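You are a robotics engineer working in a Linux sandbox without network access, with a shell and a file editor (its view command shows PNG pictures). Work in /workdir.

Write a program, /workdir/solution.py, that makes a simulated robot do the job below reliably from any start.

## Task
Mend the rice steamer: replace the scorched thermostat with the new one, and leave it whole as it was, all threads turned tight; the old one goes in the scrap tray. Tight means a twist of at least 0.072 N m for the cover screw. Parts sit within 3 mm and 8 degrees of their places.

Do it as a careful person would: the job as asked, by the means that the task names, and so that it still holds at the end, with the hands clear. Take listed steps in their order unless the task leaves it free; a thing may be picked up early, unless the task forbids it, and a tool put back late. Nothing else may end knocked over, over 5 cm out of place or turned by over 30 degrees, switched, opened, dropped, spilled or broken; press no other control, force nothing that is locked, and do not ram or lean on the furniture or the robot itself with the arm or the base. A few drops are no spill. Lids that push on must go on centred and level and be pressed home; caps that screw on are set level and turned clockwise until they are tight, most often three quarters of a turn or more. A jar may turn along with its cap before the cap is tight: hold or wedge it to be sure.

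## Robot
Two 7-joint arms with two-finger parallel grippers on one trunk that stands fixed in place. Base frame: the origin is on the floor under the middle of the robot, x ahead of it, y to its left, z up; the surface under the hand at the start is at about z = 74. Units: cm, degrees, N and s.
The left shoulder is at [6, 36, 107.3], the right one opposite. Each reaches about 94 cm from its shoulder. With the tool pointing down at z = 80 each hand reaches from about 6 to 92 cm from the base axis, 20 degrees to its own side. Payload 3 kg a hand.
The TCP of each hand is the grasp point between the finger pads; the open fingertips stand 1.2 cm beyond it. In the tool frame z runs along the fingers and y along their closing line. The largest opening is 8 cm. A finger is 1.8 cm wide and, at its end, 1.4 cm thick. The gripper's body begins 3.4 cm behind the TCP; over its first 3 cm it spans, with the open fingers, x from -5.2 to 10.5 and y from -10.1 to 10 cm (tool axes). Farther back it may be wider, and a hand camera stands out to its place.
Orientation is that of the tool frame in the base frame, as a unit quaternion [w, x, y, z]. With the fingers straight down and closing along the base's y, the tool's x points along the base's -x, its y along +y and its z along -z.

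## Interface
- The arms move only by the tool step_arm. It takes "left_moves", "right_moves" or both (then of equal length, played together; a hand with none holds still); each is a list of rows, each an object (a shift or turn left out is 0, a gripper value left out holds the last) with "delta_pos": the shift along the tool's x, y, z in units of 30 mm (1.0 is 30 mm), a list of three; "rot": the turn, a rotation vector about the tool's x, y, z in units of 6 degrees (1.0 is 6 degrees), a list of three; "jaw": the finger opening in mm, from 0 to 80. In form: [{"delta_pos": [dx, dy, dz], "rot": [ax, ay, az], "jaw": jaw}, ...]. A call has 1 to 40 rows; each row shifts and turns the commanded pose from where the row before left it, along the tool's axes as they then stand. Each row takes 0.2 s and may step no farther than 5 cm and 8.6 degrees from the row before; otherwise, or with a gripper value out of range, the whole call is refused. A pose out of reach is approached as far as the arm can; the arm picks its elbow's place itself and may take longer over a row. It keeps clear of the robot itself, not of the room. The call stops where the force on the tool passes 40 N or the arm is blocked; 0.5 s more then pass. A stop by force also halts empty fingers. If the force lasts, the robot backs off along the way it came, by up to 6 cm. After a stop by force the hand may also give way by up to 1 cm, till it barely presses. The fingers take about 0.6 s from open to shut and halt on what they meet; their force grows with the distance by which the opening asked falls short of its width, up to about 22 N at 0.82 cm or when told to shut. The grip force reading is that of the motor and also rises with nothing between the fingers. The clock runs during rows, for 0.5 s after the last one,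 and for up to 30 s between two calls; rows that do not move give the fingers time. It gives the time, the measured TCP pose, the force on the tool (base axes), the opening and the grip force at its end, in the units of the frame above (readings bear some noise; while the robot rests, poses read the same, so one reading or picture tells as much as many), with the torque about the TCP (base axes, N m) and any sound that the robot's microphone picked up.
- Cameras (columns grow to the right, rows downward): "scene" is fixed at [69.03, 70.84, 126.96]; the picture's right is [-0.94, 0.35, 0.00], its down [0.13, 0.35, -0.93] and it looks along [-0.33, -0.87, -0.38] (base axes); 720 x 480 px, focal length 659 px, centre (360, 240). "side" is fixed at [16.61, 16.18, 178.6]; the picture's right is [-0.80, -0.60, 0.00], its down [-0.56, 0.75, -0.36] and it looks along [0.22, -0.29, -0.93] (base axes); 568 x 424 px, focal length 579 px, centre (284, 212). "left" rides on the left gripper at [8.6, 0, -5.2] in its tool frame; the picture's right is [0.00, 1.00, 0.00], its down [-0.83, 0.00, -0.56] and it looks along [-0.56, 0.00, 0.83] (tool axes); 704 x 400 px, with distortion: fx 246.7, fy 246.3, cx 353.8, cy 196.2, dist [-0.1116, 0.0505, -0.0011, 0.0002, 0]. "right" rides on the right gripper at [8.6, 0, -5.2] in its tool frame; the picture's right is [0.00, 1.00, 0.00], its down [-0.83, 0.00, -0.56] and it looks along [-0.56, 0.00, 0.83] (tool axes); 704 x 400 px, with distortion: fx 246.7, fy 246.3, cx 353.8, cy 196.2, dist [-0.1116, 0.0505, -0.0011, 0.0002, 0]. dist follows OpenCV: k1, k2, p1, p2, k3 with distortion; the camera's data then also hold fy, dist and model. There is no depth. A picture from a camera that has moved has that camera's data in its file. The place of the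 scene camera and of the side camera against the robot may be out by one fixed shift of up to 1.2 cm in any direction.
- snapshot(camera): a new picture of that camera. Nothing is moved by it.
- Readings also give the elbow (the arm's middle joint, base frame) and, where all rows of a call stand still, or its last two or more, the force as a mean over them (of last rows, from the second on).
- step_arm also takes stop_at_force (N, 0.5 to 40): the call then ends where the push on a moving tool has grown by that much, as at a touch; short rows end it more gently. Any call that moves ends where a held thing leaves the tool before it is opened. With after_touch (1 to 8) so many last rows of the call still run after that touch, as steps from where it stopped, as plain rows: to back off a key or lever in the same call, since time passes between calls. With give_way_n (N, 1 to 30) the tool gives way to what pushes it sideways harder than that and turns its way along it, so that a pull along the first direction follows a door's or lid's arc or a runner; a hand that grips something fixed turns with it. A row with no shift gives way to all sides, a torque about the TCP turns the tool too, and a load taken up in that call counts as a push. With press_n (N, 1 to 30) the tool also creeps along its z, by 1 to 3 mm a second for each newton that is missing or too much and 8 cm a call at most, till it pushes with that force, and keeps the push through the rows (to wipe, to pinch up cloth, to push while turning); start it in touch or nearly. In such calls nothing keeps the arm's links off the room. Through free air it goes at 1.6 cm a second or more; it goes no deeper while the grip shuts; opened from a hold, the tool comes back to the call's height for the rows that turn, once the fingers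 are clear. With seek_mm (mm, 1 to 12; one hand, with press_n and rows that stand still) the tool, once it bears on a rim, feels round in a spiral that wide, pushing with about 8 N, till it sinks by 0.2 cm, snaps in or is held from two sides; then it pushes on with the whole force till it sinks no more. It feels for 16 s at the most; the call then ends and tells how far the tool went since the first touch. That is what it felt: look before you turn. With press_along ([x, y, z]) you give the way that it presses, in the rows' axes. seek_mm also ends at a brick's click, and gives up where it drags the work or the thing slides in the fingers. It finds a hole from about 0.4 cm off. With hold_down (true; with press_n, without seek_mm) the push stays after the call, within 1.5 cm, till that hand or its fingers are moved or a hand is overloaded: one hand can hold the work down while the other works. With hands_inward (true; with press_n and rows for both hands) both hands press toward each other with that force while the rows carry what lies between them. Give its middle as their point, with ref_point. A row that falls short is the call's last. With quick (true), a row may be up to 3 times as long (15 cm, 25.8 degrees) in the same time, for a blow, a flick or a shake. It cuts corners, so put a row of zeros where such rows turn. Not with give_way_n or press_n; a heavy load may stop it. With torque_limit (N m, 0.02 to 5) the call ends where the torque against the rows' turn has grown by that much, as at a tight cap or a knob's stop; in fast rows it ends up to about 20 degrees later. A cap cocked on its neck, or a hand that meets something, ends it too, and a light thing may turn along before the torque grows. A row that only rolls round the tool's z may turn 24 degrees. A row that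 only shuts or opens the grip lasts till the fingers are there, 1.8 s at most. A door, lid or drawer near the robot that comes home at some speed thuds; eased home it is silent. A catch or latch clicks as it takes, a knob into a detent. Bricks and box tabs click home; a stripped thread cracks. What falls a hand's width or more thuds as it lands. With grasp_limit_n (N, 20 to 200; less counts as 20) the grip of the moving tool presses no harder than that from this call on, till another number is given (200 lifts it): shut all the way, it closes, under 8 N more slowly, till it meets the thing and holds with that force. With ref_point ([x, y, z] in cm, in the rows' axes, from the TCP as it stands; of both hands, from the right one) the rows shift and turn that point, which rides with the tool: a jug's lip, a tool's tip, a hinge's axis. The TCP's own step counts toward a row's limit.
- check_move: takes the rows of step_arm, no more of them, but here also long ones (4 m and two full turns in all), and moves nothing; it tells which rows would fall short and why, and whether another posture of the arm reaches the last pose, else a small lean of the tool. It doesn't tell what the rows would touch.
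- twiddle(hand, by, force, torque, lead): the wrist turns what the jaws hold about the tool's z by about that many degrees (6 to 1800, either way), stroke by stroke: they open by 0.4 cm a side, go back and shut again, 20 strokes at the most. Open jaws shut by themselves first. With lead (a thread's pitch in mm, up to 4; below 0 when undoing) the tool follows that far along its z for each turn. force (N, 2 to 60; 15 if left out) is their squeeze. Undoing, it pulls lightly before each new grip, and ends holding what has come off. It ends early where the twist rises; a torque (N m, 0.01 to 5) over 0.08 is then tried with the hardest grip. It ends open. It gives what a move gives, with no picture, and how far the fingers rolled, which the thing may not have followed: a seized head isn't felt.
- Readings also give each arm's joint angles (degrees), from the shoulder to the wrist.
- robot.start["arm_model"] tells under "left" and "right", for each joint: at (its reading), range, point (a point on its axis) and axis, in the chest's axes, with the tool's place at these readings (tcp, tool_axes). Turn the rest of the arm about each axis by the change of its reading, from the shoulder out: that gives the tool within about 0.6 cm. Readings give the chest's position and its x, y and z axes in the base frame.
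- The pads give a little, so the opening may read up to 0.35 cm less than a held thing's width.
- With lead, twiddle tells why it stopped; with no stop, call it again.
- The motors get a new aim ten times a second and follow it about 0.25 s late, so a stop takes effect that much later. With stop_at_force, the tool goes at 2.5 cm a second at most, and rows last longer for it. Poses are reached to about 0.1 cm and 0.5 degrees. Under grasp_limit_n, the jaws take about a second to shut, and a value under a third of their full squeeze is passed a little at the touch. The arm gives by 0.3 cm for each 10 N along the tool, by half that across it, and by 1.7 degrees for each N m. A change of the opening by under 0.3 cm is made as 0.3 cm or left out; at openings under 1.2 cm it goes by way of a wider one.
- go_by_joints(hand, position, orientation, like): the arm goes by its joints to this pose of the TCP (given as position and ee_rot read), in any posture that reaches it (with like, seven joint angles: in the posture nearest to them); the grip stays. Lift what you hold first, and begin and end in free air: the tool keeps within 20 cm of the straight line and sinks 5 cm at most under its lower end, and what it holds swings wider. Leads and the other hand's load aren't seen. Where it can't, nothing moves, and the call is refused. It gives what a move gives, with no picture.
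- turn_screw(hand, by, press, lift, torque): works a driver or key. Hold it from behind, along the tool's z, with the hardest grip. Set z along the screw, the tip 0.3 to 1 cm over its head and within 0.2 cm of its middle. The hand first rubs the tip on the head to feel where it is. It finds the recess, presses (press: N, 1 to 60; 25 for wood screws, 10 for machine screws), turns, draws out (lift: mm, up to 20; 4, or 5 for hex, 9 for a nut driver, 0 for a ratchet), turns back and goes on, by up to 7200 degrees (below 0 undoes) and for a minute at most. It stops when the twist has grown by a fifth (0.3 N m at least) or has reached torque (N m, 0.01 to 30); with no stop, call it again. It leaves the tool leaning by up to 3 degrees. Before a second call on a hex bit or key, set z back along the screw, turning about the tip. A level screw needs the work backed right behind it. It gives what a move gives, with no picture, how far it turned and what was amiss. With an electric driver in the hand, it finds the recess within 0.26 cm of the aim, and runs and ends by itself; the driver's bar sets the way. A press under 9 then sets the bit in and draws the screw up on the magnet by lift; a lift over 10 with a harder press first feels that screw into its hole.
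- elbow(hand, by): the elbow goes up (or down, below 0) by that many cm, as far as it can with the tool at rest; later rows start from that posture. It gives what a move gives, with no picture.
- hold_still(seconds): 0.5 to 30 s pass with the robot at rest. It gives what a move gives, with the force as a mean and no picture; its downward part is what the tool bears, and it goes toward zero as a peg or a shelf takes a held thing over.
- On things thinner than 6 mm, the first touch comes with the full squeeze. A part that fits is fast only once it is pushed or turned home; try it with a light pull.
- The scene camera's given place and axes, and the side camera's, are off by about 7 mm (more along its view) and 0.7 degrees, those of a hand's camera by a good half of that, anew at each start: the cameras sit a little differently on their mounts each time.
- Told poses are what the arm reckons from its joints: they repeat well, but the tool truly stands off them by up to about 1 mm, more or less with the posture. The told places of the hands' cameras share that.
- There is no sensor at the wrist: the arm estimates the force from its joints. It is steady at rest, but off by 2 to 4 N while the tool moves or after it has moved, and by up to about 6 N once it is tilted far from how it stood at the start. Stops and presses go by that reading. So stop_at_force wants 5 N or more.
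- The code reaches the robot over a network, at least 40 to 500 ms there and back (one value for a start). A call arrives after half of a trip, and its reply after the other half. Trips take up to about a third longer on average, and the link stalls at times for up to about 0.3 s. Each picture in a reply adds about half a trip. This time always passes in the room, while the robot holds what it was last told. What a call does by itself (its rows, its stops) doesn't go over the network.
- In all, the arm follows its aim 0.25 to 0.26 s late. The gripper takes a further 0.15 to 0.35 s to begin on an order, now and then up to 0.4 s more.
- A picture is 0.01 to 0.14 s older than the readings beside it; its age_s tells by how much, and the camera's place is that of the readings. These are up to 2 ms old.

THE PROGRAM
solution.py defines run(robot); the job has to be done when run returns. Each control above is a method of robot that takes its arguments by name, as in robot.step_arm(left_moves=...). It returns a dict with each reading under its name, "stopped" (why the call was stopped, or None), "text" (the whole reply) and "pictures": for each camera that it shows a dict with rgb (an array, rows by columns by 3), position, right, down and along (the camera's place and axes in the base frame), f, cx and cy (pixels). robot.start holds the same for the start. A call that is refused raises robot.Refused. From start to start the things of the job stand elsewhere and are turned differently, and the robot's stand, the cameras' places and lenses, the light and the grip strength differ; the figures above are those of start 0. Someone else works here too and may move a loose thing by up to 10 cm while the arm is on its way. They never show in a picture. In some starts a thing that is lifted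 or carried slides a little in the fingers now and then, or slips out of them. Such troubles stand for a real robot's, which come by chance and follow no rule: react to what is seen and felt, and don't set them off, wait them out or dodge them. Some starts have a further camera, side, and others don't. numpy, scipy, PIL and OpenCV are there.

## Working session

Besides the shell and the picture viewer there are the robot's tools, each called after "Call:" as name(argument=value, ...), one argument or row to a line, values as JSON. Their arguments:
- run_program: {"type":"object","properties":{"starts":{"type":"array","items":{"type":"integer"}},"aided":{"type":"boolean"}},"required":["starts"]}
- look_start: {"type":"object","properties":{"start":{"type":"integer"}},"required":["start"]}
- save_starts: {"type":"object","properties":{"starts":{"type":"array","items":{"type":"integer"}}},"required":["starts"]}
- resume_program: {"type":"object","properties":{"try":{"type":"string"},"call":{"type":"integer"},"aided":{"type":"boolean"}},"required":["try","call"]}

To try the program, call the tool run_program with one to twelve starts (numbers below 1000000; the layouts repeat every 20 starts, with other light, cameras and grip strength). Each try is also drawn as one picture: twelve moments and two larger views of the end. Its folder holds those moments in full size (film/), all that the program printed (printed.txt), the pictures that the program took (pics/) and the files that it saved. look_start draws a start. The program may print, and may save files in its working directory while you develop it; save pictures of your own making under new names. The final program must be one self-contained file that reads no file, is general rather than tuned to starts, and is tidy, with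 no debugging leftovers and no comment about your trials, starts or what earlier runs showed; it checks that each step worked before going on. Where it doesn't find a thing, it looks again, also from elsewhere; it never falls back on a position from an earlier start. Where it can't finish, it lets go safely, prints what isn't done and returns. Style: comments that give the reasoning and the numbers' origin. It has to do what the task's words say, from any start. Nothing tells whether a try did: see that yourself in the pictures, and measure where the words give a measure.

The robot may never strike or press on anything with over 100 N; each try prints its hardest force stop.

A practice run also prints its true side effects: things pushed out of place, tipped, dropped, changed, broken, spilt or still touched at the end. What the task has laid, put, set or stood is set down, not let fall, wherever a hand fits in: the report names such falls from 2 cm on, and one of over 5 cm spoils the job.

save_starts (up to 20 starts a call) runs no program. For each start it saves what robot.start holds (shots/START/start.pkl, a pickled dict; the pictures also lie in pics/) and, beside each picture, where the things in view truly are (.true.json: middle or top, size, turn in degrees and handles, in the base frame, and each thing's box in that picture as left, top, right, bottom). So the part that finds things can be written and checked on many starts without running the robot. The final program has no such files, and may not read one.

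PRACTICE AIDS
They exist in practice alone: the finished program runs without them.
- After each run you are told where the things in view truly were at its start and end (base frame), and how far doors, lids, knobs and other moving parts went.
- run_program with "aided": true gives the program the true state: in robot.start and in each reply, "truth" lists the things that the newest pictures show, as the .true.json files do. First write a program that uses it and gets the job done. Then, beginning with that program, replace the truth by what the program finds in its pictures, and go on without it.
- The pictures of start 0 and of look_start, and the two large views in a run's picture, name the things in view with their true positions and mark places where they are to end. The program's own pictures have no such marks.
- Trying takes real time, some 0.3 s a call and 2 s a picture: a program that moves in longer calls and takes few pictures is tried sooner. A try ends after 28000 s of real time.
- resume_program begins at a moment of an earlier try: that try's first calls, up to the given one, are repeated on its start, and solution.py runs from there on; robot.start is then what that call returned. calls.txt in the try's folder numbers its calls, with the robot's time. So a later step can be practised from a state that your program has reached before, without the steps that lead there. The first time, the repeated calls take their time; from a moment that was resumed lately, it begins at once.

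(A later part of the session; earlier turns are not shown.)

```bash
cd /workdir && cat build.sh && wc -l src/*.py && cat src/head.py src/see.py
```

```text
#!/bin/sh
cd /workdir && cat src/head.py src/see.py src/things.py src/arm.py src/job.py > solution.py
for f in "$@"; do cat dev/$f.py >> solution.py; done
python3 -m py_compile solution.py && rm -rf __pycache__ && wc -l solution.py
  203 src/arm.py
   95 src/head.py
  644 src/job.py
  229 src/see.py
  126 src/things.py
 1297 total
"""Mends the rice steamer: swaps its scorched thermostat for the new one.

The steamer stands upside down on a wooden board. Under its screwed cover lie, from the top, a
switch lever, a spring and the thermostat. Everything is located with the two hand cameras, and
heights are confirmed by touch.

Poses are 4 x 4 matrices in the base frame (cm, degrees), but z counts from the top of the board.
"""
from collections import namedtuple
from contextlib import suppress

import cv2
import numpy as np
from numpy.linalg import inv, norm
from scipy.spatial.transform import Rotation


class Trouble(Exception):
    """The job cannot go on."""


class Mishap(Trouble):
    """A step went wrong in a way that starting it again may cure."""


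class Halted(Mishap):
    """A hand did not get to where it was sent."""


class Stuck(Mishap):
    """The cover is still held fast."""


# ---------------------------------------------------------------- geometry
UP = np.array([0.0, 0.0, 1.0])
DOWN = np.diag([-1.0, 1.0, -1.0])  # fingers straight down, closing along y


def turn(axis, degrees):
    return Rotation.from_euler(axis, degrees, degrees=True).as_matrix()


def rotvec(R):
    return Rotation.from_matrix(R).as_rotvec(degrees=True)


def rotmat(v):
    return Rotation.from_rotvec(v, degrees=True).as_matrix()


def wrap(degrees):
    return (degrees + 180.0) % 360.0 - 180.0


def heading(v):
    return np.degrees(np.arctan2(v[1], v[0]))


def lean(axis):
    return np.degrees(np.arccos(min(abs(axis[2]), 1.0)))


def at(p, z):
    return np.array([p[0], p[1], z])


def down(yaw):
    return turn("z", yaw) @ DOWN


def pose(p=(0, 0, 0), R=np.eye(3)):
    return np.vstack([np.column_stack([R, p]), [0, 0, 0, 1]])


def nudge(d):
    return pose(d[:3], rotmat(d[3:]))


def raised(T, height):
    return pose(height * UP) @ T


def spins(T, step):
    """T turned about its own z in steps, all the way round."""
    return [T @ pose(R=turn("z", yaw)) for yaw in range(0, 360, step)]


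def near(A, B, distance, angle):
    return norm(A[:3, 3] - B[:3, 3]) < distance and norm(rotvec(A[:3, :3].T @ B[:3, :3])) < angle


def carry(T, points):
    return np.asarray(points, float) @ T[:3, :3].T + T[:3, 3]


# ---------------------------------------------------------------- seeing
# A thing's shape is a list of convex pieces. Each piece is a cloud of points and a tint: the way in
# which its colour differs from what surrounds it. A pose is found by pulling the pieces'
# outlines onto edges of that tint. Tints are ratios of colours, so light and cast drop out.
DARK = np.array([-1.0, -1.0, -1.0]) / 3
YELLOW = np.array([0.0, 1.5, -1.5])
GREEN = np.array([-1.0, 1.0, 0.0])
LEAF = np.array([-1.0, 0.5, -0.5])  # green against grey, whether lit or in shade
STEEL = np.array([-0.5, -2.3, 1.8])  # grey against wood, whether it glints or not
RUST = np.array([1.0, 0.0, -1.0])  # brown against grey, black, wood or red
SOOT = np.array([-1.0, -1.0, 2.0])  # black against brown
STREAK = np.zeros(3)  # a thin line, dark in some lights and glinting in others
UNSEEN = None  # a piece that only hides others

Piece = namedtuple("Piece", "cloud tint hides weight", defaults=(False, 1.0))


def drum(radius, heights, x=0.0, y=0.0, sides=48):
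    a = np.arange(sides) * 2 * np.pi / sides
    rings = np.broadcast_arrays(np.atleast_1d(radius), np.atleast_1d(heights))
    return np.vstack([np.column_stack([x + r * np.cos(a), y + r * np.sin(a), np.full(sides, z)])
                      for r, z in zip(*rings)])


def block(xs, ys, zs):
    return np.array([[x, y, z] for x in xs for y in ys for z in zs], float)


def moved(shape, T):
    return [piece._replace(cloud=carry(T, piece.cloud)) for piece in shape]


class View:
    """A hand camera's picture. `seat` is the camera's told pose in the tool frame, and `mount`
    the shift and turn from there to its true one."""

    def __init__(self, picture, tool, seat, mount, gap):
        self.rgb = cv2.GaussianBlur(picture["rgb"].astype(np.float32), (0, 0), 0.7)
        self.tool, self.seat, self.mount = tool, seat, mount
        self.focal = np.array([picture["f"], picture.get("fy", picture["f"])])
        self.centre = np.array([picture["cx"], picture["cy"]])
        self.lens = picture.get("dist", np.zeros(5))
        self.clear = np.zeros(self.rgb.shape[:2], np.uint8)
        self.clear[3:-3, 3:-3] = 1
        for part in self.own_hand(gap):
            self.blank(self.clear, carry(tool, part))

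    @staticmethod
    def own_hand(gap):
        """The gripper's body, fingertips and finger links, with a millimetre or two to spare."""
        yield block((-3.2, 3.2), np.linspace(-10, 10, 9), (-3.9,))
        for side in (-1, 1):
            yield block((-1.05, 1.05), side * (gap / 2 + np.array([-0.05, 1.55])), (1.3, -1.3))
            yield np.vstack([block((-1.05, 1.05), side * (gap / 2 + np.array([0.4, 1.6])), (-0.6,)),
                             block((-1.5, 1.5), side * (gap / 2 + np.array([0.3, 3.8])), (-4.2,))])

    def camera(self, mount=None):
        mount = self.mount if mount is None else mount
        return self.tool @ pose(self.seat[:3, 3] + mount[:3], rotmat(mount[3:]) @ self.seat[:3, :3])

    def flat(self, points, mount=None):
        """Where the points would lie in a picture without distortion, at unit focal length."""
        local = carry(inv(self.camera(mount)), points)
        return local[..., :2] / np.maximum(local[..., 2:], 0.1)

    def pixels(self, points, mount=None):
        x, y = np.moveaxis(np.clip(self.flat(points, mount), -5, 5), -1, 0)
        k1, k2, p1, p2, k3 = self.lens
        r2 = x * x + y * y
        swell = 1 + r2 * (k1 + r2 * (k2 + r2 * k3))
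        bent = [x * swell + 2 * p1 * x * y + p2 * (r2 + 2 * x * x),
                y * swell + 2 * p2 * x * y + p1 * (r2 + 2 * y * y)]
        return self.centre + self.focal * np.stack(bent, -1)

    def blank(self, mask, cloud):
        cv2.fillConvexPoly(mask, cv2.convexHull(np.round(self.pixels(cloud)).astype(np.int32)), 0)

    def hide(self, shape, T):
        """Leaves out the part of the picture that a held thing fills."""
        for piece in shape:
            self.blank(self.clear, carry(T, piece.cloud))
        self.clear = cv2.erode(self.clear, np.ones((5, 5), np.uint8))

    @staticmethod
    def sample(image, uv, mode=cv2.INTER_LINEAR):
        uv = np.clip(uv, -9, 9999).astype(np.float32)
        return cv2.remap(image, uv[..., 0], uv[..., 1], mode)

    def from_above(self, middle, half, cell):
        """The level square round `middle` as a map (rows along y): colours, and where it is in view."""
        steps = np.arange(-half, half + cell / 2, cell)
        grid = middle + np.stack([*np.meshgrid(steps, steps), np.zeros((len(steps),) * 2)], -1)
        uv = self.pixels(grid)
        return grid, self.sample(self.rgb, uv), self.sample(self.clear, uv, cv2.INTER_NEAREST) > 0

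    def outline(self, piece, T):
        """Points, about 3 px apart, on the piece's outline in this picture, and its outward normals."""
        cloud = carry(T, piece.cloud)
        flat = self.flat(cloud).astype(np.float32)
        ring = cv2.convexHull(flat, returnPoints=False)[:, 0]
        ring = np.append(ring, ring[0]) if len(ring) > 2 else ring
        run = np.append(0, np.cumsum(norm(np.diff(flat[ring], axis=0), axis=1))) * self.focal[0]
        count = int(np.clip(run[-1] / 3, 8, 300))
        marks = (np.arange(count) + 0.5) * run[-1] / count
        points, ahead = (np.column_stack([np.interp(marks + lead, run, c) for c in piece.cloud[ring].T])
                         for lead in (0, 0.2))
        along = self.pixels(carry(T, ahead)) - self.pixels(carry(T, points)) + 1e-9
        return points, along[:, ::-1] * [1, -1] / norm(along, axis=1, keepdims=True)

    def edges(self, shape, T, reach):
        """For each outline point in view: the best edge within `reach` px along its normal."""
        eye = self.camera()[:3, 3]
        far = [norm(carry(T, piece.cloud.mean(0)) - eye) for piece in shape]
        rows = []
        for piece, own in zip(shape, far):
            if piece.tint is UNSEEN:
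                continue
            points, normals = self.outline(piece, T)
            mask = self.clear.copy()
            for other, distance in zip(shape, far):
                if other.hides and distance < own:
                    self.blank(mask, carry(T, other.cloud))
            seen = self.sample(mask, self.pixels(carry(T, points))[None], cv2.INTER_NEAREST)[0] > 0
            rows.append(np.column_stack([points, normals, np.tile([*piece.tint, piece.weight], (len(points), 1))])[seen])
        points, normals, tints, weights = np.split(np.vstack(rows), [3, 5, 8], axis=1)
        if not len(points):
            return points, normals, normals, weights[:, 0], weights[:, 0]
        uv = self.pixels(carry(T, points))
        steps = np.arange(-np.ceil(reach) - 3, np.ceil(reach) + 3.1, 0.5)
        across = uv[:, None] + steps[:, None] * normals[:, None]
        profile = sum(self.sample(self.rgb, across + k * normals[:, None, ::-1] * [1, -1]) for k in (-1, 0, 1)) / 3
        profile /= profile.mean(1, keepdims=True) + 10  # the 10 keeps grain in the dark from counting
        fall = np.einsum("nkc,nc->nk", profile[:, 4:-6] - profile[:, 6:-4], tints)
        ridge = np.abs((profile[:, :-10] + profile[:, 10:]) / 2 - profile[:, 5:-5]).mean(2)
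        answer = np.where(tints.any(1, keepdims=True), fall, ridge)
        steps, inner = steps[6:-6], answer[:, 1:-1]
        peaks = np.where((inner >= answer[:, :-2]) & (inner >= answer[:, 2:]), np.maximum(inner, 0), 0)
        best = np.argmax(peaks * np.exp(-(steps / reach) ** 2), axis=1)
        index = np.arange(len(best))
        before, top, after = (answer[index, best + k] for k in range(3))
        offset = steps[best] + np.clip(0.25 * (after - before) / (2 * top - before - after + 1e-9), -0.25, 0.25)
        # Grain makes edges of 0.02 or so; from 0.08 on an edge counts in full.
        trust = np.clip((peaks[index, best] - 0.02) / 0.06, 0, 1)
        return points, normals, uv + offset[:, None] * normals, trust, weights[:, 0]


def fit(views, shape, T, give, reach=8.0, mount_give=np.zeros(6)):
    """Refines the pose T. `give` is how far it may be off along and about its own axes (cm, degrees).
    Returns the pose, the share of the outline that lies on edges, and the camera mount."""
    give, mount = np.append(give, mount_give).astype(float), views[0].mount
    free = give > 0
    x = np.zeros(free.sum())

    def state(x):
        d = np.zeros(12)
        d[free] = x * give[free]
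        return T @ nudge(d[:6]), mount + d[6:]

    def misses(x):
        now, seat = state(x)
        return np.concatenate([np.sum((view.pixels(carry(now, points), seat) - uv) * normals, axis=1)
                               for view, (points, normals, uv, _, _) in zip(views, found)])

    for span in np.geomspace(reach, 2.0, 6):
        found = [view.edges(shape, state(x)[0], span) for view in views]
        trust, weight = (np.concatenate([f[k] for f in found]) for k in (3, 4))
        if len(trust) < 12:
            return T, 0.0, mount
        for _ in range(3):
            miss = misses(x)
            slope = np.column_stack([(misses(x + 0.01 * e) - miss) / 0.01 for e in np.eye(len(x))])
            pull = slope.T * trust * weight / (1 + (3 * miss / span) ** 2)
            x = x - np.linalg.solve(pull @ slope + np.eye(len(x)), pull @ miss + x)
        for view in views:
            view.mount = state(x)[1]
    now, mount = state(x)
    # What is hidden doesn't count against a pose, unless that is over half of the outline.
    whole = sum(len(view.outline(piece, now)[0]) * piece.weight
                for view in views for piece in shape if piece.tint is not UNSEEN)
    return now, np.sum(weight * trust * (np.abs(misses(x)) < 1.2)) / max(weight.sum(), whole / 2), mount


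def search(view, shape, T, radius, yaws, count):
    """Rough poses within `radius` of T, best first. A sketch of the shape, as the camera would
    see it at each yaw, is laid over a map of the picture's local contrasts."""
    cloud = np.vstack([piece.cloud for piece in shape]) @ T[:3, :3].T
    size = norm(cloud[:, :2], axis=1).max() + 2.5
    cell, level = max(0.12, size / 50), np.median(cloud[:, 2])
    n, m = int(size / cell), int(radius / cell)
    middle = T[:3, 3] + level * UP
    grid, colours, seen = view.from_above(middle, (n + m) * cell, cell)

    logs, known = np.log(colours + 10), seen[..., None].astype(np.float32)
    logs -= 0.7 * logs.mean(2, keepdims=True)  # shade changes brightness far more than hue
    around = cv2.GaussianBlur(np.dstack([logs * known, known]), (0, 0), 0.9 / cell)
    field = (logs - around[..., :3] / (around[..., 3:] + 1e-6)) * known
    sight = middle - view.camera()[:3, 3]
    scores = []
    for yaw in yaws:
        sketch = np.zeros((2 * n + 1, 2 * n + 1, 3), np.float32)
        for piece in shape:
            if piece.tint is not UNSEEN:
                points = piece.cloud @ (turn("z", yaw) @ T[:3, :3]).T - level * UP
                shadow = (points - points[:, 2:] * sight / sight[2])[:, :2] / cell + n
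                hull = cv2.convexHull(np.round(8 * shadow).astype(np.int32))
                sketch += cv2.fillConvexPoly(np.zeros_like(sketch), hull, piece.tint.tolist(), shift=3)
        near = cv2.GaussianBlur(np.abs(sketch).sum(2), (0, 0), 0.5 / cell)
        clutter = cv2.matchTemplate((field ** 2).sum(2), near / near.sum(), cv2.TM_CCORR)
        scores.append(cv2.matchTemplate(field, sketch, cv2.TM_CCORR) / np.sqrt(clutter + 0.003))
    scores, away = np.array(scores), grid[n:-n, n:-n] - middle
    scores[:, norm(away, axis=2) > radius] = -np.inf
    poses = []
    for _ in range(count):
        k, i, j = np.unravel_index(np.argmax(scores), scores.shape)
        poses.append(pose(T[:3, 3] + away[i, j], turn("z", yaws[k]) @ T[:3, :3]))
        alike = np.abs(wrap(np.array(yaws) - yaws[k])) < 25
        scores[alike[:, None, None] & (norm(away - away[i, j], axis=2) < 1.5)] = -np.inf
    return poses


def refit(view, shape, T, give, good=0.6):
    """Like fit, but starts afresh from either side while the outline is poorly met."""
    give = np.array(give, float)
    best = fit([view], shape, T, give)
    for d in [s * g for g in np.diag(give)[give > 0] for s in (0.7, -0.7)]:
        if best[1] >= good:
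            break
        best = max(best, fit([view], shape, T @ nudge(d), give), key=lambda result: result[1])
    return best[:2]
```

```bash
cd /workdir && cat src/things.py src/arm.py
```

```text
# ---------------------------------------------------------------- the things
# Sizes were taken off pictures. Each thing has its own axes, with z up as it rests.
def rounded(half_x, half_y, corner, heights):
    return np.vstack([drum(corner, heights, x * (half_x - corner), y * (half_y - corner), 16)
                      for x in (-1, 1) for y in (-1, 1)])


def barrel(stations, radii, squareness=2.0):
    """A body along x whose cross-section is a circle, or a rounded square."""
    a = np.arange(32) * np.pi / 16
    section = np.column_stack([np.cos(a), np.sin(a)])
    section /= norm(section, squareness, axis=1, keepdims=True)
    return np.vstack([np.column_stack([np.full(32, x), r * section]) for x, r in zip(stations, radii)])


# Open steamer: origin in the middle of its rim, the lever's pivot post toward -x. The pieces are
# the rim, the heating plate, the screw posts with their holes, and the guide pins.
RIM = 14.6
SCREWS = np.array([[0.0, 7.6, 0.0], [0.0, -7.6, 0.0]])
STEAMER = [Piece(drum(8.78, 0.0, sides=96), DARK),
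           Piece(drum(9.22, 0.0, sides=96), -DARK, False, 0.3),
           Piece(drum(6.62, -4.1, sides=96), -DARK, False, 0.3),
           *(Piece(drum(0.65, 0.0, x, y), -DARK, False, 3.0) for x, y, _ in SCREWS),
           *(Piece(drum(0.22, 0.0, x, y), DARK, False, 2.0) for x, y, _ in SCREWS),
           *(Piece(drum(0.5, -0.05, -s, s), -DARK, False, 2.0) for s in (5.4, -5.4))]

# Cover: origin in the middle of its top face. Disc, knob, vent slots and feet.
KNOB = 1.5
COVER = [Piece(drum(9.2, (0.0, -0.3), sides=96), DARK),
         Piece(drum(2.05, (0.0, KNOB)), UNSEEN, True),
         *(Piece(block((3.0, 4.9), (0.0,), (0.0,)) @ turn("z", a), STREAK) for a in range(0, 360, 15)),
         *(Piece(drum((0.8, 0.78), (0.0, 1.32), s * x, s * y), DARK, True, 0.5)
           for x, y in ((-7.2, 2.02), (-6.22, -4.2)) for s in (1, -1))]

# Lever: origin in the middle of its underside, the hole for the thermostat's stem toward +x.
LEVER = [Piece(rounded(4.71, 0.9, 0.4, (0.0, 0.23)), YELLOW),
         Piece(block((-2.25, 1.4), (-0.27, 0.27), (0.2, 1.2)), UNSEEN, True),
         *(Piece(drum(0.26, 0.1, x), -YELLOW, False, 2.0) for x in (-3.68, 3.3))]

# Thermostats and spring: origin in the middle of the underside. The new thermostat mirrors what
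# is round it, but for its flat top, which is greyer than wood, and its green collar. The old one
# is dark brown, and its collar is black.
STEM = Piece(drum(0.28, (2.2, 3.9)), UNSEEN, True)
NEW = [Piece(drum(1.9, 1.8), -1.3 * YELLOW, False, 0.5), Piece(drum(0.97, (1.8, 2.1)), LEAF, True), STEM]
OLD = [Piece(drum(1.9, (0.8, 1.8)), DARK + 0.6 * RUST), Piece(drum(0.97, (1.8, 2.1)), SOOT, True, 2.0), STEM]
SPRING = [Piece(drum(1.15, (0.05, 1.15)), STEEL)]

# After a fall: the spring on the dark cover, where it shows as a bright ring, and the old
# thermostat on its side, its stem toward +x.
STRAY = [Piece(drum(1.2, (0.05, 1.15)), -2 * DARK), Piece(drum(0.9, 0.6), 2 * DARK)]
TOPPLED = moved([Piece(drum(1.9, (0.0, 1.8)), RUST, True), Piece(drum(0.28, (2.3, 3.9)), RUST, True, 2.0)],
                pose((-0.9, 0, 1.9), turn("y", 90)))

# Driver: origin at the tip, which points along +x. Butt, grip, collar, shaft and blackened tip.
DRIVER = [Piece(barrel((-9.49, -9.29, -9.01, -8.56), (0.4, 1.09, 1.47, 1.6), 2.65), YELLOW, True),
          Piece(barrel((-8.56, -7.3, -6.34, -5.4), (1.6, 1.62, 1.54, 1.25), 2.65), DARK, True),
          Piece(barrel((-5.4, -4.48, -4.35), (1.25, 1.3, 1.23), 2.65), YELLOW, True),
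          Piece(barrel((-4.35, -1.52), (0.27, 0.27)), UNSEEN, True),
          Piece(barrel((-1.52, -0.38, 0.0), (0.27, 0.27, 0.08)), DARK, True, 2.0)]

# The scrap tray, and the two battens that keep the cover's captive screws off the board.
TRAY = [Piece(rounded(6.5, 5.5, 1.2, (0.0, 2.8)), -GREEN)]
BATTENS = [Piece(block((-5.5, 5.5), (y - 0.45, y + 0.45), (0.0, 0.9)), 2 * DARK) for y in (-5.5, 5.5)]

# The leaflet stands on the green table, 1.2 cm under the board's top, and leans back. This is its lowest strip.
SHEET = pose(-1.2 * UP, turn("y", 27))
LEAFLET = [Piece(carry(SHEET, block((0.0,), (-21.0, 21.0), (0.0, 7.0))), -GREEN - DARK)]

# The tops of what a hand must keep clear of: the steamer's body, switch panel and handles, and
# the tray's walls.
BULK = [drum(9.3, 1.8), block((-11.4, -8.0), (-3.6, 3.6), (0.0,)), block((-2.8, 2.8), (-11.3, 11.3), (-9.0,))]
WALLS = [block(s * np.array(xs), s * np.array(ys), (2.8,)) for s in (1, -1)
         for xs, ys in (((6.1, 6.5), (-5.5, 5.5)), ((-6.5, 6.5), (5.1, 5.5)))]

# A grip: the tool's pose in the thing's axes, the steps in which it may be turned about the
# thing's z, the opening on the way in, the thing's width, and the opening to ask for.
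# Fingertips reach 1.2 cm past the TCP; the heights keep them just off what lies below.
Grip = namedtuple("Grip", "tool step jaw width ask", defaults=(0.0,))
ROUND = 15
BY_KNOB = Grip(pose((0, 0, 1.4), DOWN), ROUND, 5.6, 3.93)
BY_RIB = Grip(pose((-0.2, 0, 1.55), DOWN), 180, 1.6, 0.53)
BY_COILS = Grip(pose((0, 0, 1.37), DOWN), ROUND, 4.2, 2.36, 1.9)
BY_RIB_ENDS = Grip(pose((-0.42, 0, 1.55), down(90)), 180, 5.0, 3.62)
BY_BODY = Grip(pose((0, 0, 2.38), DOWN), ROUND, 4.8, 3.68)
BY_FOOT = Grip(pose((0, 0, 1.8), DOWN), ROUND, 4.8, 3.68)
BY_FLANKS = Grip(pose((0, 0, 2.3), DOWN), 180, 5.2, 3.68)
BY_SHAFT = Grip(pose((-1.85, 0, 0.44), turn("x", 180)), 360, 2.6, 0.53)
BY_WAIST = Grip(pose((-7.4, 0, 0.2), turn("x", 180)), 360, 5.0, 3.32)  # 3.1 over flats, 3.55 over edges
BY_HANDLE = Grip(pose((-7.4, 0, 0), turn("x", -90) @ turn("y", 90)), 360, 6.0, 3.1)


def leaning(grip, angle):
    """The grip with the hand leant toward its camera. At 30 degrees the camera just clears the
    board, and the hand's back is 3 cm farther from a wall. The fingertips' corners keep their height."""
    tips = (1.2 - 0.9 * np.sin(np.radians(angle))) * UP
    return grip._replace(tool=grip.tool @ pose(tips, turn("y", -angle)) @ pose(-1.2 * UP))


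LEVER_GRIPS = [leaning(grip, angle) for angle in (0, 10, 20, 30) for grip in (BY_RIB, BY_RIB_ENDS)]
SPRING_GRIPS = [leaning(BY_COILS, angle) for angle in (0, 10, 20, 30)]
THERMOSTAT_GRIPS = [BY_BODY] + [leaning(BY_FOOT, angle) for angle in (10, 20, 30)]
DRIVER_GRIPS = [leaning(grip._replace(tool=tool), angle) for angle in (0, 20)
                for grip in (BY_SHAFT, BY_WAIST) for tool in spins(grip.tool, 180)]


class Thing:
    """Something on the board, and the pose T in which it was last seen.

    period: the turn after which it looks the same. sure: the share of its outline that must lie
    on edges for it to count as found. grips: its usual grip, then those for tight places.
    rest: how it lies on the board. seat: its pose in the steamer."""

    def __init__(self, name, shape, period, sure, grips=(), rest=pose(), seat=None):
        self.name, self.shape, self.period, self.sure = name, shape, period, sure
        self.grips, self.rest, self.seat = grips, rest, seat
        self.T = None

    @property
    def p(self):
        return self.T[:3, 3]

    @property
    def cloud(self):
        return np.vstack([piece.cloud for piece in self.shape])


# ---------------------------------------------------------------- moving
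SAFE = 22.0  # TCP height at which fingers and small loads pass over the steamer
HIGH = 27.0  # the same with the driver hanging from the hand
SLANT = turn("y", 25) @ DOWN  # with the hand like this its camera looks almost straight down
STILL = [{}, {}]  # the arm follows 0.25 s late and creeps a little longer


class Arm:
    def __init__(self, robot, side):
        self.robot, self.side, self.reply = robot, side, robot.start
        model = robot.start["arm_model"][side]
        self.wrist_range = np.array(model["range"][6], float) + [12, -12]
        self.wrist_sense = np.sign(np.dot(model["axis"][6], model["tool_axes"][2]))
        self.shoulder = np.array(model["point"][0][:2])
        self.floor = 75.2  # the table at about 74 and the board on it; a touch refines this
        self.seat = inv(self.T) @ self.lens_pose(robot.start["pictures"][side])
        self.mount = np.zeros(6)
        self.load = self.hold = self.held_by = None  # the held thing, its pose in the tool, the grip

    def read(self, name):
        return np.array(self.reply[f"{self.side}_{name}"], float)

    @property
    def T(self):
        R = Rotation.from_quat(np.roll(self.read("ee_rot"), -1)).as_matrix()
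        return pose(self.read("position") - self.floor * UP, R)

    @property
    def p(self):
        return self.T[:3, 3]

    @property
    def yaw(self):
        return heading(-self.T[:3, 0])

    @property
    def gap(self):
        return float(self.read("opening"))

    @property
    def prised(self):
        """The load has twisted between the pads and holds them apart."""
        return self.gap > self.held_by.width + 0.25

    def lens_pose(self, picture):
        axes = np.column_stack([picture[k] for k in ("right", "down", "along")])
        return pose(picture["position"] - self.floor * UP, axes)

    def look(self):
        picture = self.robot.snapshot(camera=self.side)["pictures"][self.side]
        return View(picture, self.lens_pose(picture) @ inv(self.seat), self.seat, self.mount, self.gap)

    def roll_room(self, target=None):
        """How far the wrist can roll about the tool's z, here or over a target: (least, most)."""
        room = np.sort((self.wrist_range - self.read("joint angles")[6]) * self.wrist_sense)
        if target is not None:
            room -= heading(target[:2] - self.shoulder) - heading(self.p[:2] - self.shoulder)
        return room.tolist()

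    @staticmethod
    def roll_rows(angle, pace=22.0):
        n = int(abs(angle) / pace) + 1
        return [{"rot": [0, 0, angle / n / 6]} for _ in range(n)]

    @staticmethod
    def line_rows(A, B, pace=4.0):
        shift, spin = B[:3, 3] - A[:3, 3], rotvec(A[:3, :3].T @ B[:3, :3])
        n = int(max(norm(shift) / pace, norm(spin) / 8.0)) + 1
        return [{"delta_pos": (shift @ A[:3, :3] @ rotmat(spin * k / n) / n / 3).tolist(),
                 "rot": (spin / n / 6).tolist()} for k in range(n)]

    def play(self, rows, **options):
        """Runs the rows, and returns why they were stopped, if they were."""
        for i in range(0, len(rows), 40):
            self.reply = self.robot.step_arm(**{self.side + "_moves": rows[i:i + 40]}, **options)
            if self.load and self.gap < self.held_by.width - 0.3:
                raise Mishap(f"the {self.unload().name} slipped out of the fingers")
            if self.reply["stopped"]:
                break
        return self.reply["stopped"]

    def go(self, rows, goal, **options):
        stopped = self.play(rows + STILL, **options)
        if stopped and "blocked" in stopped:
            self.unwind()
        if stopped or not near(self.T, goal, 0.8, 4.0):
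            raise Halted(f"the {self.side} hand was stopped on its way")

    def move(self, goal, pace=4.0, **options):
        self.go(self.line_rows(self.T, goal, pace), goal, **options)

    def settle(self, goal, tries=2):
        """Takes out the millimetre by which a move misses its end."""
        for _ in range(tries):
            if not near(self.T, goal, 0.04, 0.35):
                self.move(goal)

    def travel(self, goal, jaw=None, height=SAFE):
        """Up, round by the way for which the wrist has room, across and down."""
        start, end = self.T, goal[:3, 3]
        rel = start[:3, :3].T @ goal[:3, :3]
        roll = heading([rel[0, 0] + rel[1, 1], rel[1, 0] - rel[0, 1]])
        least, most = self.roll_room(end)
        roll = min((roll, roll - 360, roll + 360), key=lambda r: max(least - r, r - most, 0) + abs(r) / 1e3)
        far = abs(roll) >= 20 or norm((end - self.p)[:2]) > 2.0
        height = height if far else max(self.p[2], end[2])
        top, over = (raised(T, max(height - T[2, 3], 0)) for T in (start, goal))
        rows = self.line_rows(start, top)
        if jaw is not None:
            rows[0]["jaw"] = 10.0 * jaw
        if far:
            self.go(rows + self.roll_rows(roll), top @ pose(R=turn("z", roll)))
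            self.unwind()
            self.move(over)
            if lean(goal[:3, 2]) < 30.0:  # leaning further, it is close to the other hand
                self.unwind()
        else:
            self.go(rows + self.line_rows(top, over), over)
        if abs(self.p[2] - end[2]) > 0.2:
            self.move(goal)

    def unwind(self):
        """Moves and rolls wind the first and third joints, which nearly share an axis, against
        each other, till the elbow swings out to a wall. This undoes it with the tool at rest."""
        _, tilt, swing = self.read("joint angles")[:3]
        if abs(tilt * np.sin(np.radians(swing))) > 8.0:  # the upper arm's lean to the side
            self.reply = self.robot.elbow(hand=self.side, by=30.0)
        joints = self.read("joint angles")
        if abs(joints[2]) > 30.0:
            joints[:3] = joints[0] + joints[2], joints[1] * np.cos(np.radians(joints[2])), 0.0
            with suppress(self.robot.Refused):
                self.reply = self.robot.go_by_joints(hand=self.side, position=self.read("position").tolist(),
                                                     orientation=self.read("ee_rot").tolist(), like=joints.tolist())

    def park(self):
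        """Out to the arm's own side, so far ahead that the upper arm stands upright: there are
        walls close behind the elbows and to the right of them."""
        goal = pose((55, 44 if self.side == "left" else -31, 28), down(self.yaw))
        if not near(self.T, goal, 2.0, 5.0):
            self.travel(goal, height=HIGH)

    def overlook(self, place):
        """Takes the camera, which is 6 cm behind the TCP, high over a place."""
        with suppress(Halted):  # at the end of the arm's reach, a place near by does as well
            self.travel(pose(at(place, 28) + (6, 0, 0), SLANT), height=HIGH)

    def touch(self, goal, pace=0.2):
        """Creeps toward the goal. True if it met something on the way. The force reading can
        stop a move in free air, so a touch must come twice in the same place."""
        for _ in range(6):
            before = self.p
            if not self.play(self.line_rows(self.T, goal, pace) + STILL, stop_at_force=5.0):
                return False
            if norm(self.p - before) < 0.15:
                break
        return True

    def jaws(self, width):
        self.play([{"jaw": 10.0 * width}, {}])

    def close(self, grip):
        """A thing that sits in a recess cannot yield to the fingers: they meet it softly, and the
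        hand then follows them sideways. (Openings under 1.2 cm cannot be crept up on.)"""
        before = self.T
        if grip.width > 1.2:
            self.jaws(grip.width + 0.1)
        self.jaws(grip.ask)
        self.play([{"delta_pos": [0, carry(inv(before), self.p)[1] / 3, 0]}])

    def grasp(self, thing, grip, goal):
        """Goes in along the fingers to the goal, and takes hold."""
        start = self.T
        try:
            self.move(goal @ pose(-2.5 * UP), stop_at_force=12.0)
            self.settle(goal @ pose(-2.5 * UP), 1)
            with suppress(Halted):  # fingertips that land on something low still reach the thing
                self.move(goal, 0.5, stop_at_force=8.0)
                self.settle(goal, 1)
            if not near(self.T, goal, 0.6, 4.0):
                raise Halted(f"the fingers were stopped short of the {thing.name}")
            self.close(grip)
            if abs(self.gap - grip.width) > 0.25:
                raise Mishap(f"the fingers did not close on the {thing.name}")
        except Mishap:
            self.jaws(grip.jaw)
            self.move(start, 2.0)
            raise
        # The pads centre the thing between them; along the other axes any miss stays.
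        miss = carry(inv(self.T), goal[:3, 3]) * [1, 0, 1]
        self.load, self.hold, self.held_by = thing, pose(miss) @ inv(goal) @ thing.T, grip

    def unload(self):
        thing, self.load = self.load, None
        thing.T = self.T @ self.hold
        return thing

    def release(self, back):
        """Opens and draws back along the fingers."""
        self.unload()
        self.jaws(self.held_by.jaw)
        self.move(self.T @ pose(-back * UP), 2.0)
```

```bash
cd /workdir && sed -n 1,330p src/job.py
```

```text
# ---------------------------------------------------------------- the job
HOVER = 5.5  # from this far above a grip the camera sees the whole thing, past the fingers
LEVEL = (1, 1, 0, 0, 0, 5)  # how a thing on a known level may differ from where it was expected
SLIP = (0.4, 0.1, 0.4, 1, 8, 2)  # how a thing may shift between the pads: mostly along them

# The driver changes hands above the steamer, slanted so that both wrists lean to their own side.
MEETING = pose((45, 0, 31), turn("x", 45) @ down(90)) @ inv(BY_SHAFT.tool)

# Corners of the gripper's body, and of the motor and the camera before and behind it, in the tool frame.
HAND = np.vstack([block(np.linspace(-2.1, 2.1, 5), np.linspace(-10.1, 10.1, 9), (-3.4, -9.0)),
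                  block((-5.3, 7.3, 11.0), (-2.2, 0.0, 2.2), (-4.2,))])

# Shifts and turns of the tool with which a part feels for its seat. The fits leave about 1 mm of
# play, and the part's place in the fingers is least certain along the tool's x.
FEELERS = [nudge(np.array([x, y, 0, 0, 0, yaw])) for x, y, yaw in (
    (0, 0, 0), (0.14, 0, 0), (-0.14, 0, 0), (0, 0.14, 0), (0, -0.14, 0), (0.28, 0, 0), (-0.28, 0, 0),
    (0, 0, 0.8), (0, 0, -0.8))]


# The height over the cover at which the driver's tip sits in a screw that is home, or free.
HOME, FREE = 0.08, 0.52


class Screw:
    """One of the cover's captive screws, and what the driver has felt of it."""

    def __init__(self, place):
        self.place, self.level, self.strokes = place, HOME, 0
        self.shift = np.zeros(3)  # from where its cross is seen to where it was found

    @property
    def press(self):
        return 8.0 if self.level < 0.35 else 6.0  # once free, it wobbles


def persist(step, *args):
    """Every step starts from what the hands hold and see, so it can simply be begun again."""
    for _ in range(5):
        try:
            return step(*args)
        except Mishap as mishap:
            print(f"Trying again: {mishap}.")
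    return step(*args)


class Job:
    def __init__(self, robot):
        self.left, self.right = Arm(robot, "left"), Arm(robot, "right")
        self.steamer = Thing("steamer", STEAMER, 180, 0.48)
        self.cover = Thing("cover", COVER, 180, 0.45, [BY_KNOB], pose(1.3 * UP), pose(0.3 * UP))
        self.lever = Thing("lever", LEVER, 360, 0.55, LEVER_GRIPS, seat=pose((-3.3, 0, -1.6)))
        self.spring = Thing("spring", SPRING, ROUND, 0.82, SPRING_GRIPS, seat=pose(-2.8 * UP))
        self.stray = Thing("spring", STRAY, ROUND, 0.7, [BY_COILS], self.cover.rest)
        self.old = Thing("old thermostat", OLD, ROUND, 0.6, THERMOSTAT_GRIPS, pose(0.4 * UP), pose(-4.6 * UP))
        self.upright = self.old
        self.toppled = Thing("old thermostat", TOPPLED, 360, 0.5, [BY_FLANKS], pose(0.4 * UP), pose(-4.4 * UP))
        self.new = Thing("new thermostat", NEW, ROUND, 0.55, THERMOSTAT_GRIPS, seat=pose(-4.6 * UP))
        self.driver = Thing("screwdriver", DRIVER, 360, 0.5, DRIVER_GRIPS, pose(0.75 * UP, turn("y", 7)))
        self.tray = Thing("scrap tray", TRAY, 180, 0.45)
        self.battens = Thing("cover rest", BATTENS, 180, 0.65)
        self.leaflet = Thing("leaflet", LEAFLET, 60, 0.45)  # it faces the robot, within 30 degrees
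        self.screws = [Screw(place) for place in SCREWS]
        self.site = None  # the spot on the board under the steamer's middle
        self.driver_place = None  # where the driver was taken from

    # ------------------------------------------------------------ finding things
    def looks(self, thing):
        """In the steamer, the new thermostat's top is as grey as what is round it."""
        return NEW[1:] if thing is self.new and self.inside(thing) else thing.shape

    def spot(self, arm, thing, radius):
        """One picture: is the thing where it was last seen, or within the radius of there?"""
        if thing is self.spring and self.inside(thing):  # hard to make out there, but the stem holds it
            seen = self.spot(arm, self.steamer, radius)
            thing.T = self.steamer.T @ thing.seat
            return seen
        view, shape = arm.look(), self.looks(thing)
        if arm.load:
            view.hide(arm.load.shape, view.tool @ arm.hold)
        give = np.multiply(LEVEL, [1, 1, 1, 1, 1, thing.period != ROUND])
        if thing is self.cover:
            give = (1, 1, 0.7, 3, 3, 5)  # it may lie half off its rest
        T, support = refit(view, shape, thing.T, give, thing.sure)
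        if support < 0.85:
            # With pins in its holes the lever looks the same either way round.
            half = 90 if thing is self.lever and self.inside(thing) else thing.period // 2
            yaws = [0] if thing.period == ROUND else range(-half, half, 5)
            faint = thing in (self.spring, self.stray)
            guesses = search(view, shape, thing.T, radius, yaws, 24 if faint else 6)
            other, better = max((fit([view], shape, guess, give)[:2] for guess in guesses), key=lambda result: result[1])
            if better > support + 0.05:
                T, support = other, better
        if support >= thing.sure:
            thing.T = T
        return support >= thing.sure

    def seek(self, arm, thing, radius):
        """Looks from above the thing's last place and from all round it, till it is seen."""
        for shift in ((0, 0), (3, -9), (3, 9), (9, 0), (-12, 0)):
            arm.overlook(thing.p[:2] + shift)
            if self.spot(arm, thing, radius):
                return True
        return False

    def find(self, arm, thing, radius=13.0):
        """Looks from where the hand is and then, if need be, from other places."""
        if not self.spot(arm, thing, radius) and not self.seek(arm, thing, radius + 5):
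            raise Trouble(f"the {thing.name} cannot be found")

    def hover(self, arm, thing, plan):
        """Goes over plan(), a tool pose that depends on where the thing is, until a look from
        there agrees. Things may have been moved while the hand was on its way."""
        self.make_way(arm)
        for _ in range(4):
            over = raised(plan(), HOVER)
            arm.travel(over)
            self.find(arm, thing)
            if near(over, raised(plan(), HOVER), 1.0, 20.0):
                if not near(arm.T, over, 1.0, 20.0):
                    arm.travel(over)
                return plan()
        raise Mishap(f"the {thing.name} is not seen twice in the same place")

    def inside(self, thing):
        return thing.seat is not None and self.steamer.T is not None and norm((thing.p - self.steamer.p)[:2]) < 9.0

    def resting(self, thing):
        """The thing's pose once it has come to rest below where it was last seen."""
        base = pose((RIM + thing.seat[2, 3]) * UP) if self.inside(thing) else thing.rest
        return pose(at(thing.p, 0), turn("z", heading(thing.T[:3, 0]))) @ base

    def fallen(self, thing):
        """It left the fingers in mid-air, and may have gone anywhere."""
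        return thing.p[2] > self.resting(thing)[2, 3] + 3.0

    # ------------------------------------------------------------ finding room
    def make_way(self, arm):
        (self.left if arm is self.right else self.right).park()

    def room(self, points, but, tray):
        """The least distance from the points to anything that stands on the board, but one.
        Fingers need only miss the tray's walls; a load must miss all of it."""
        clouds = [carry(self.steamer.T, cloud) for cloud in BULK] + [carry(self.tray.T, cloud) for cloud in tray]
        if but is self.stray:  # it lies on the cover, between the knob and the feet
            clouds += [carry(self.cover.T, piece.cloud) for piece in COVER if piece.hides]
            but = self.cover
        clouds += [carry(thing.T, thing.cloud) for thing in (self.cover, self.lever, self.old, self.new, self.driver)
                   if thing is not but and thing.T is not None and thing.p[2] < 5.0]
        behind, aside, _ = carry(inv(self.leaflet.T @ SHEET), points).T
        gaps = [np.maximum(-behind - 0.4, np.abs(aside) - 28.0).min()]  # its ends are seen only roughly
        for cloud in clouds:
            hull, top = cv2.convexHull(cloud[:, :2].astype(np.float32)), cloud[:, 2].max()
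            gaps += [max(-cv2.pointPolygonTest(hull, (x, y), True), z - top) for x, y, z in points]
        return min(gaps)

    def leeway(self, T, thing, grip):
        """The room round a hand at T whose fingers are open for this grip."""
        tips = block((-0.9, 0.0, 0.9), np.outer((-1, 1), grip.jaw / 2 + np.linspace(0, 1.5, 4)).ravel(), (1.2,))
        return self.room(carry(T, np.vstack([HAND, tips])), thing, WALLS)

    def roomiest(self, goals, thing, grip=None):
        """Of these tool poses, the least turned one that leaves the hand 1.5 cm all round."""
        grip = grip or thing.grips[0]
        return max(goals, key=lambda T: min(self.leeway(T, thing, grip), 1.5) - abs(heading(-T[:3, 0])) / 200)

    def choose_grip(self, thing):
        """The thing's first grip that leaves the hand 0.7 cm, or else the one that leaves it most,
        and the tool's pose in it."""
        tight = []
        for grip in thing.grips:
            goal = self.roomiest([T @ grip.tool for T in spins(thing.T, grip.step)], thing, grip)
            leeway = self.leeway(goal, thing, grip)
            if self.inside(thing) or leeway > 0.7:
                return grip, goal
            tight.append((leeway, grip, goal))
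        leeway, grip, goal = max(tight, key=lambda choice: choice[0])
        if leeway < -0.5:  # the sizes are rounded up by about that much
            raise Trouble(f"there is no room for a hand at the {thing.name}")
        return grip, goal

    def free_spot(self, arm):
        """The tool pose that puts the load on the emptiest part of the arm's half of the board.
        The board reaches 36 cm to either side, but there are pegs in its left corner."""
        thing = arm.load

        def merit(T):
            room = min(self.room(carry(T, thing.cloud[::6]), thing, [self.tray.cloud]),
                       self.leeway(T @ inv(arm.hold), thing, arm.held_by),
                       self.leeway(T @ thing.grips[0].tool, thing, thing.grips[0]), 3.0)
            x, y, _ = T[:3, 3] - self.site
            return room + abs(y) / 10 - abs(x) / 100

        ys = range(16, 27, 2) if arm is self.left else range(-32, -15, 2)
        spots = [pose(self.site + (x, y, 0)) @ thing.rest for x in range(-11, 8, 2) for y in ys]
        return max(spots, key=merit) @ inv(arm.hold)

    # ------------------------------------------------------------ taking and putting
    def pick(self, arm, thing):
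        if arm.load is thing:
            arm.play(STILL)  # only a fresh reading shows that it is still held
            return
        self.make_way(arm)
        arm.jaws(thing.grips[0].jaw)
        fallen, thing.T = self.fallen(thing), self.resting(thing)
        if fallen:  # the first look may be aslant, so a second one follows from above
            self.find(arm, thing, 20.0)
            arm.overlook(thing.p)
            self.find(arm, thing, 20.0)
        self.hover(arm, thing, lambda: self.choose_grip(thing)[1])
        grip, goal = self.choose_grip(thing)
        if grip is thing.grips[0]:
            self.lift(arm, thing, grip, goal)
        else:
            arm.jaws(grip.jaw)
            self.lift(arm, thing, grip, goal)
            self.set_down(arm, self.free_spot(arm))
            raise Mishap(f"the {thing.name} first had to be moved into the open")

    def lift(self, arm, thing, grip, goal):
        """Grips the thing and eases it up. A cover that is still screwed on would lift the steamer."""
        arm.grasp(thing, grip, goal)
        start, force = arm.T, min(arm.read("wrist_force")[2], 1.0)  # more is the fingertips resting
        arm.play(arm.line_rows(start, raised(start, 0.8), 0.3) + STILL)
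        # Two rough gauges of the pull: the arm's own estimate, and its sag of 0.03 cm a newton.
        pull = (force - arm.read("wrist_force")[2] + (start[2, 3] + 0.8 - arm.p[2]) / 0.03) / 2
        if thing is self.cover and pull > 4.5:
            arm.move(start, 0.3)
            arm.release(HOVER)
            raise Stuck("the cover does not come free")
        arm.move(raised(start, 3.0), 1.0)

    def set_down(self, arm, goal):
        """Lowers the load by touch, from 2.5 cm up: one that has swung in the fingers hangs low."""
        self.make_way(arm)
        arm.travel(raised(goal, 2.5))
        for _ in range(3):
            if not arm.touch(raised(goal, -1.5)):
                raise Mishap(f"there is nothing under the {arm.load.name}")
            if arm.p[2] < goal[2, 3] + 0.4:
                break
        thing = arm.load
        arm.release(HOVER)
        thing.T = self.resting(thing)

    def set_aside(self, arm):
        """Puts the load down on the board, from where it can be gripped afresh."""
        if arm.load is self.cover:
            goal = self.roomiest([T @ self.cover.rest @ inv(arm.hold) for T in spins(self.battens.T, 180)], self.cover)
        elif arm.load is self.driver:
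            goal = self.driver_place @ inv(arm.hold)
        else:
            goal = self.free_spot(arm)
        self.set_down(arm, goal)

    def check_hold(self, arm, doubt):
        """Looks how the load sits in the fingers. Changes under `doubt` are the fit's own noise."""
        view, thing = arm.look(), arm.load
        T, support = refit(view, moved(thing.shape, arm.hold), view.tool, SLIP)
        hold = inv(view.tool) @ T @ arm.hold
        if support < 0.45 or lean(hold[:3, 2]) > 5.0:
            self.set_aside(arm)
            raise Mishap(f"the {thing.name} has swung in the fingers")
        if np.abs(carry(hold, thing.cloud) - carry(arm.hold, thing.cloud)).max() > doubt:
            arm.hold = hold

    def seat_goal(self, thing, hold):
        return self.roomiest([T @ inv(hold) for T in spins(self.steamer.T @ thing.seat, thing.period)], thing)

    def feel_in(self, arm):
        """Lowers the load into its seat. On a pin or a rim it stands 0.7 cm high or more; it goes
        slowly, because each hard touch there would tilt it in the fingers."""
        seat = self.seat_goal(arm.load, arm.hold)
        arm.move(raised(seat, 2.5))
        for feeler in FEELERS:
            goal = seat @ feeler
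            arm.move(raised(goal, 1.3), 0.5)
            arm.settle(raised(goal, 1.3))
            if arm.touch(raised(goal, -0.5), 0.08) and arm.p[2] < goal[2, 3] + 0.35:
                return True
        return False

    def seat(self, arm):
        thing = arm.load
        if not self.feel_in(arm):
            self.set_aside(arm)
            raise Mishap(f"the {thing.name} does not go into its seat")
        arm.release(HOVER)
        view, placed = arm.look(), self.resting(thing)
        thing.T, support, _ = fit([view], self.looks(thing), placed, (0.3, 0.3, 0, 0, 0, 2))
        if support < thing.sure or not near(thing.T, placed, 0.35, 4.0):
            raise Mishap(f"the {thing.name} has not stayed in its seat")

    # ------------------------------------------------------------ the driver
    def hand_over(self, giver, taker, grip):
        """The driver lies flat but must be held from behind, so it goes by way of both hands."""
        giver.travel(MEETING @ inv(giver.hold), height=HIGH)
        taker.travel(MEETING @ grip.tool @ pose(-7.5 * UP), grip.jaw, HIGH)
        T, support = refit(taker.look(), moved(DRIVER, giver.hold), giver.T, SLIP)
        if support < 0.5:
            taker.park()
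            if giver is self.right:
                self.set_aside(giver)
            raise Mishap("the screwdriver is not seen in the other hand")
        self.driver.T = T @ giver.hold
        taker.grasp(self.driver, grip, self.driver.T @ grip.tool)
        giver.release(8.0)
        giver.park()

    def fetch_driver(self):
        if self.left.load is self.driver:
            return
        self.pick(self.right, self.driver)
        if self.driver_place is None:
            self.driver_place = self.driver.T
        self.hand_over(self.right, self.left, BY_HANDLE)

    def return_driver(self):
        if self.left.load is self.driver:
            self.hand_over(self.left, self.right, BY_SHAFT)
        self.pick(self.right, self.driver)
        self.set_aside(self.right)
        self.find(self.right, self.driver)
        if not near(self.driver.T, self.driver_place, 2.0, 15.0):
            raise Mishap("the screwdriver has rolled off its place")
        self.driver_place = None

    def over_screw(self, point, tip, height):
        """The upright tool pose that sets the tip this high over a point of the cover."""
```

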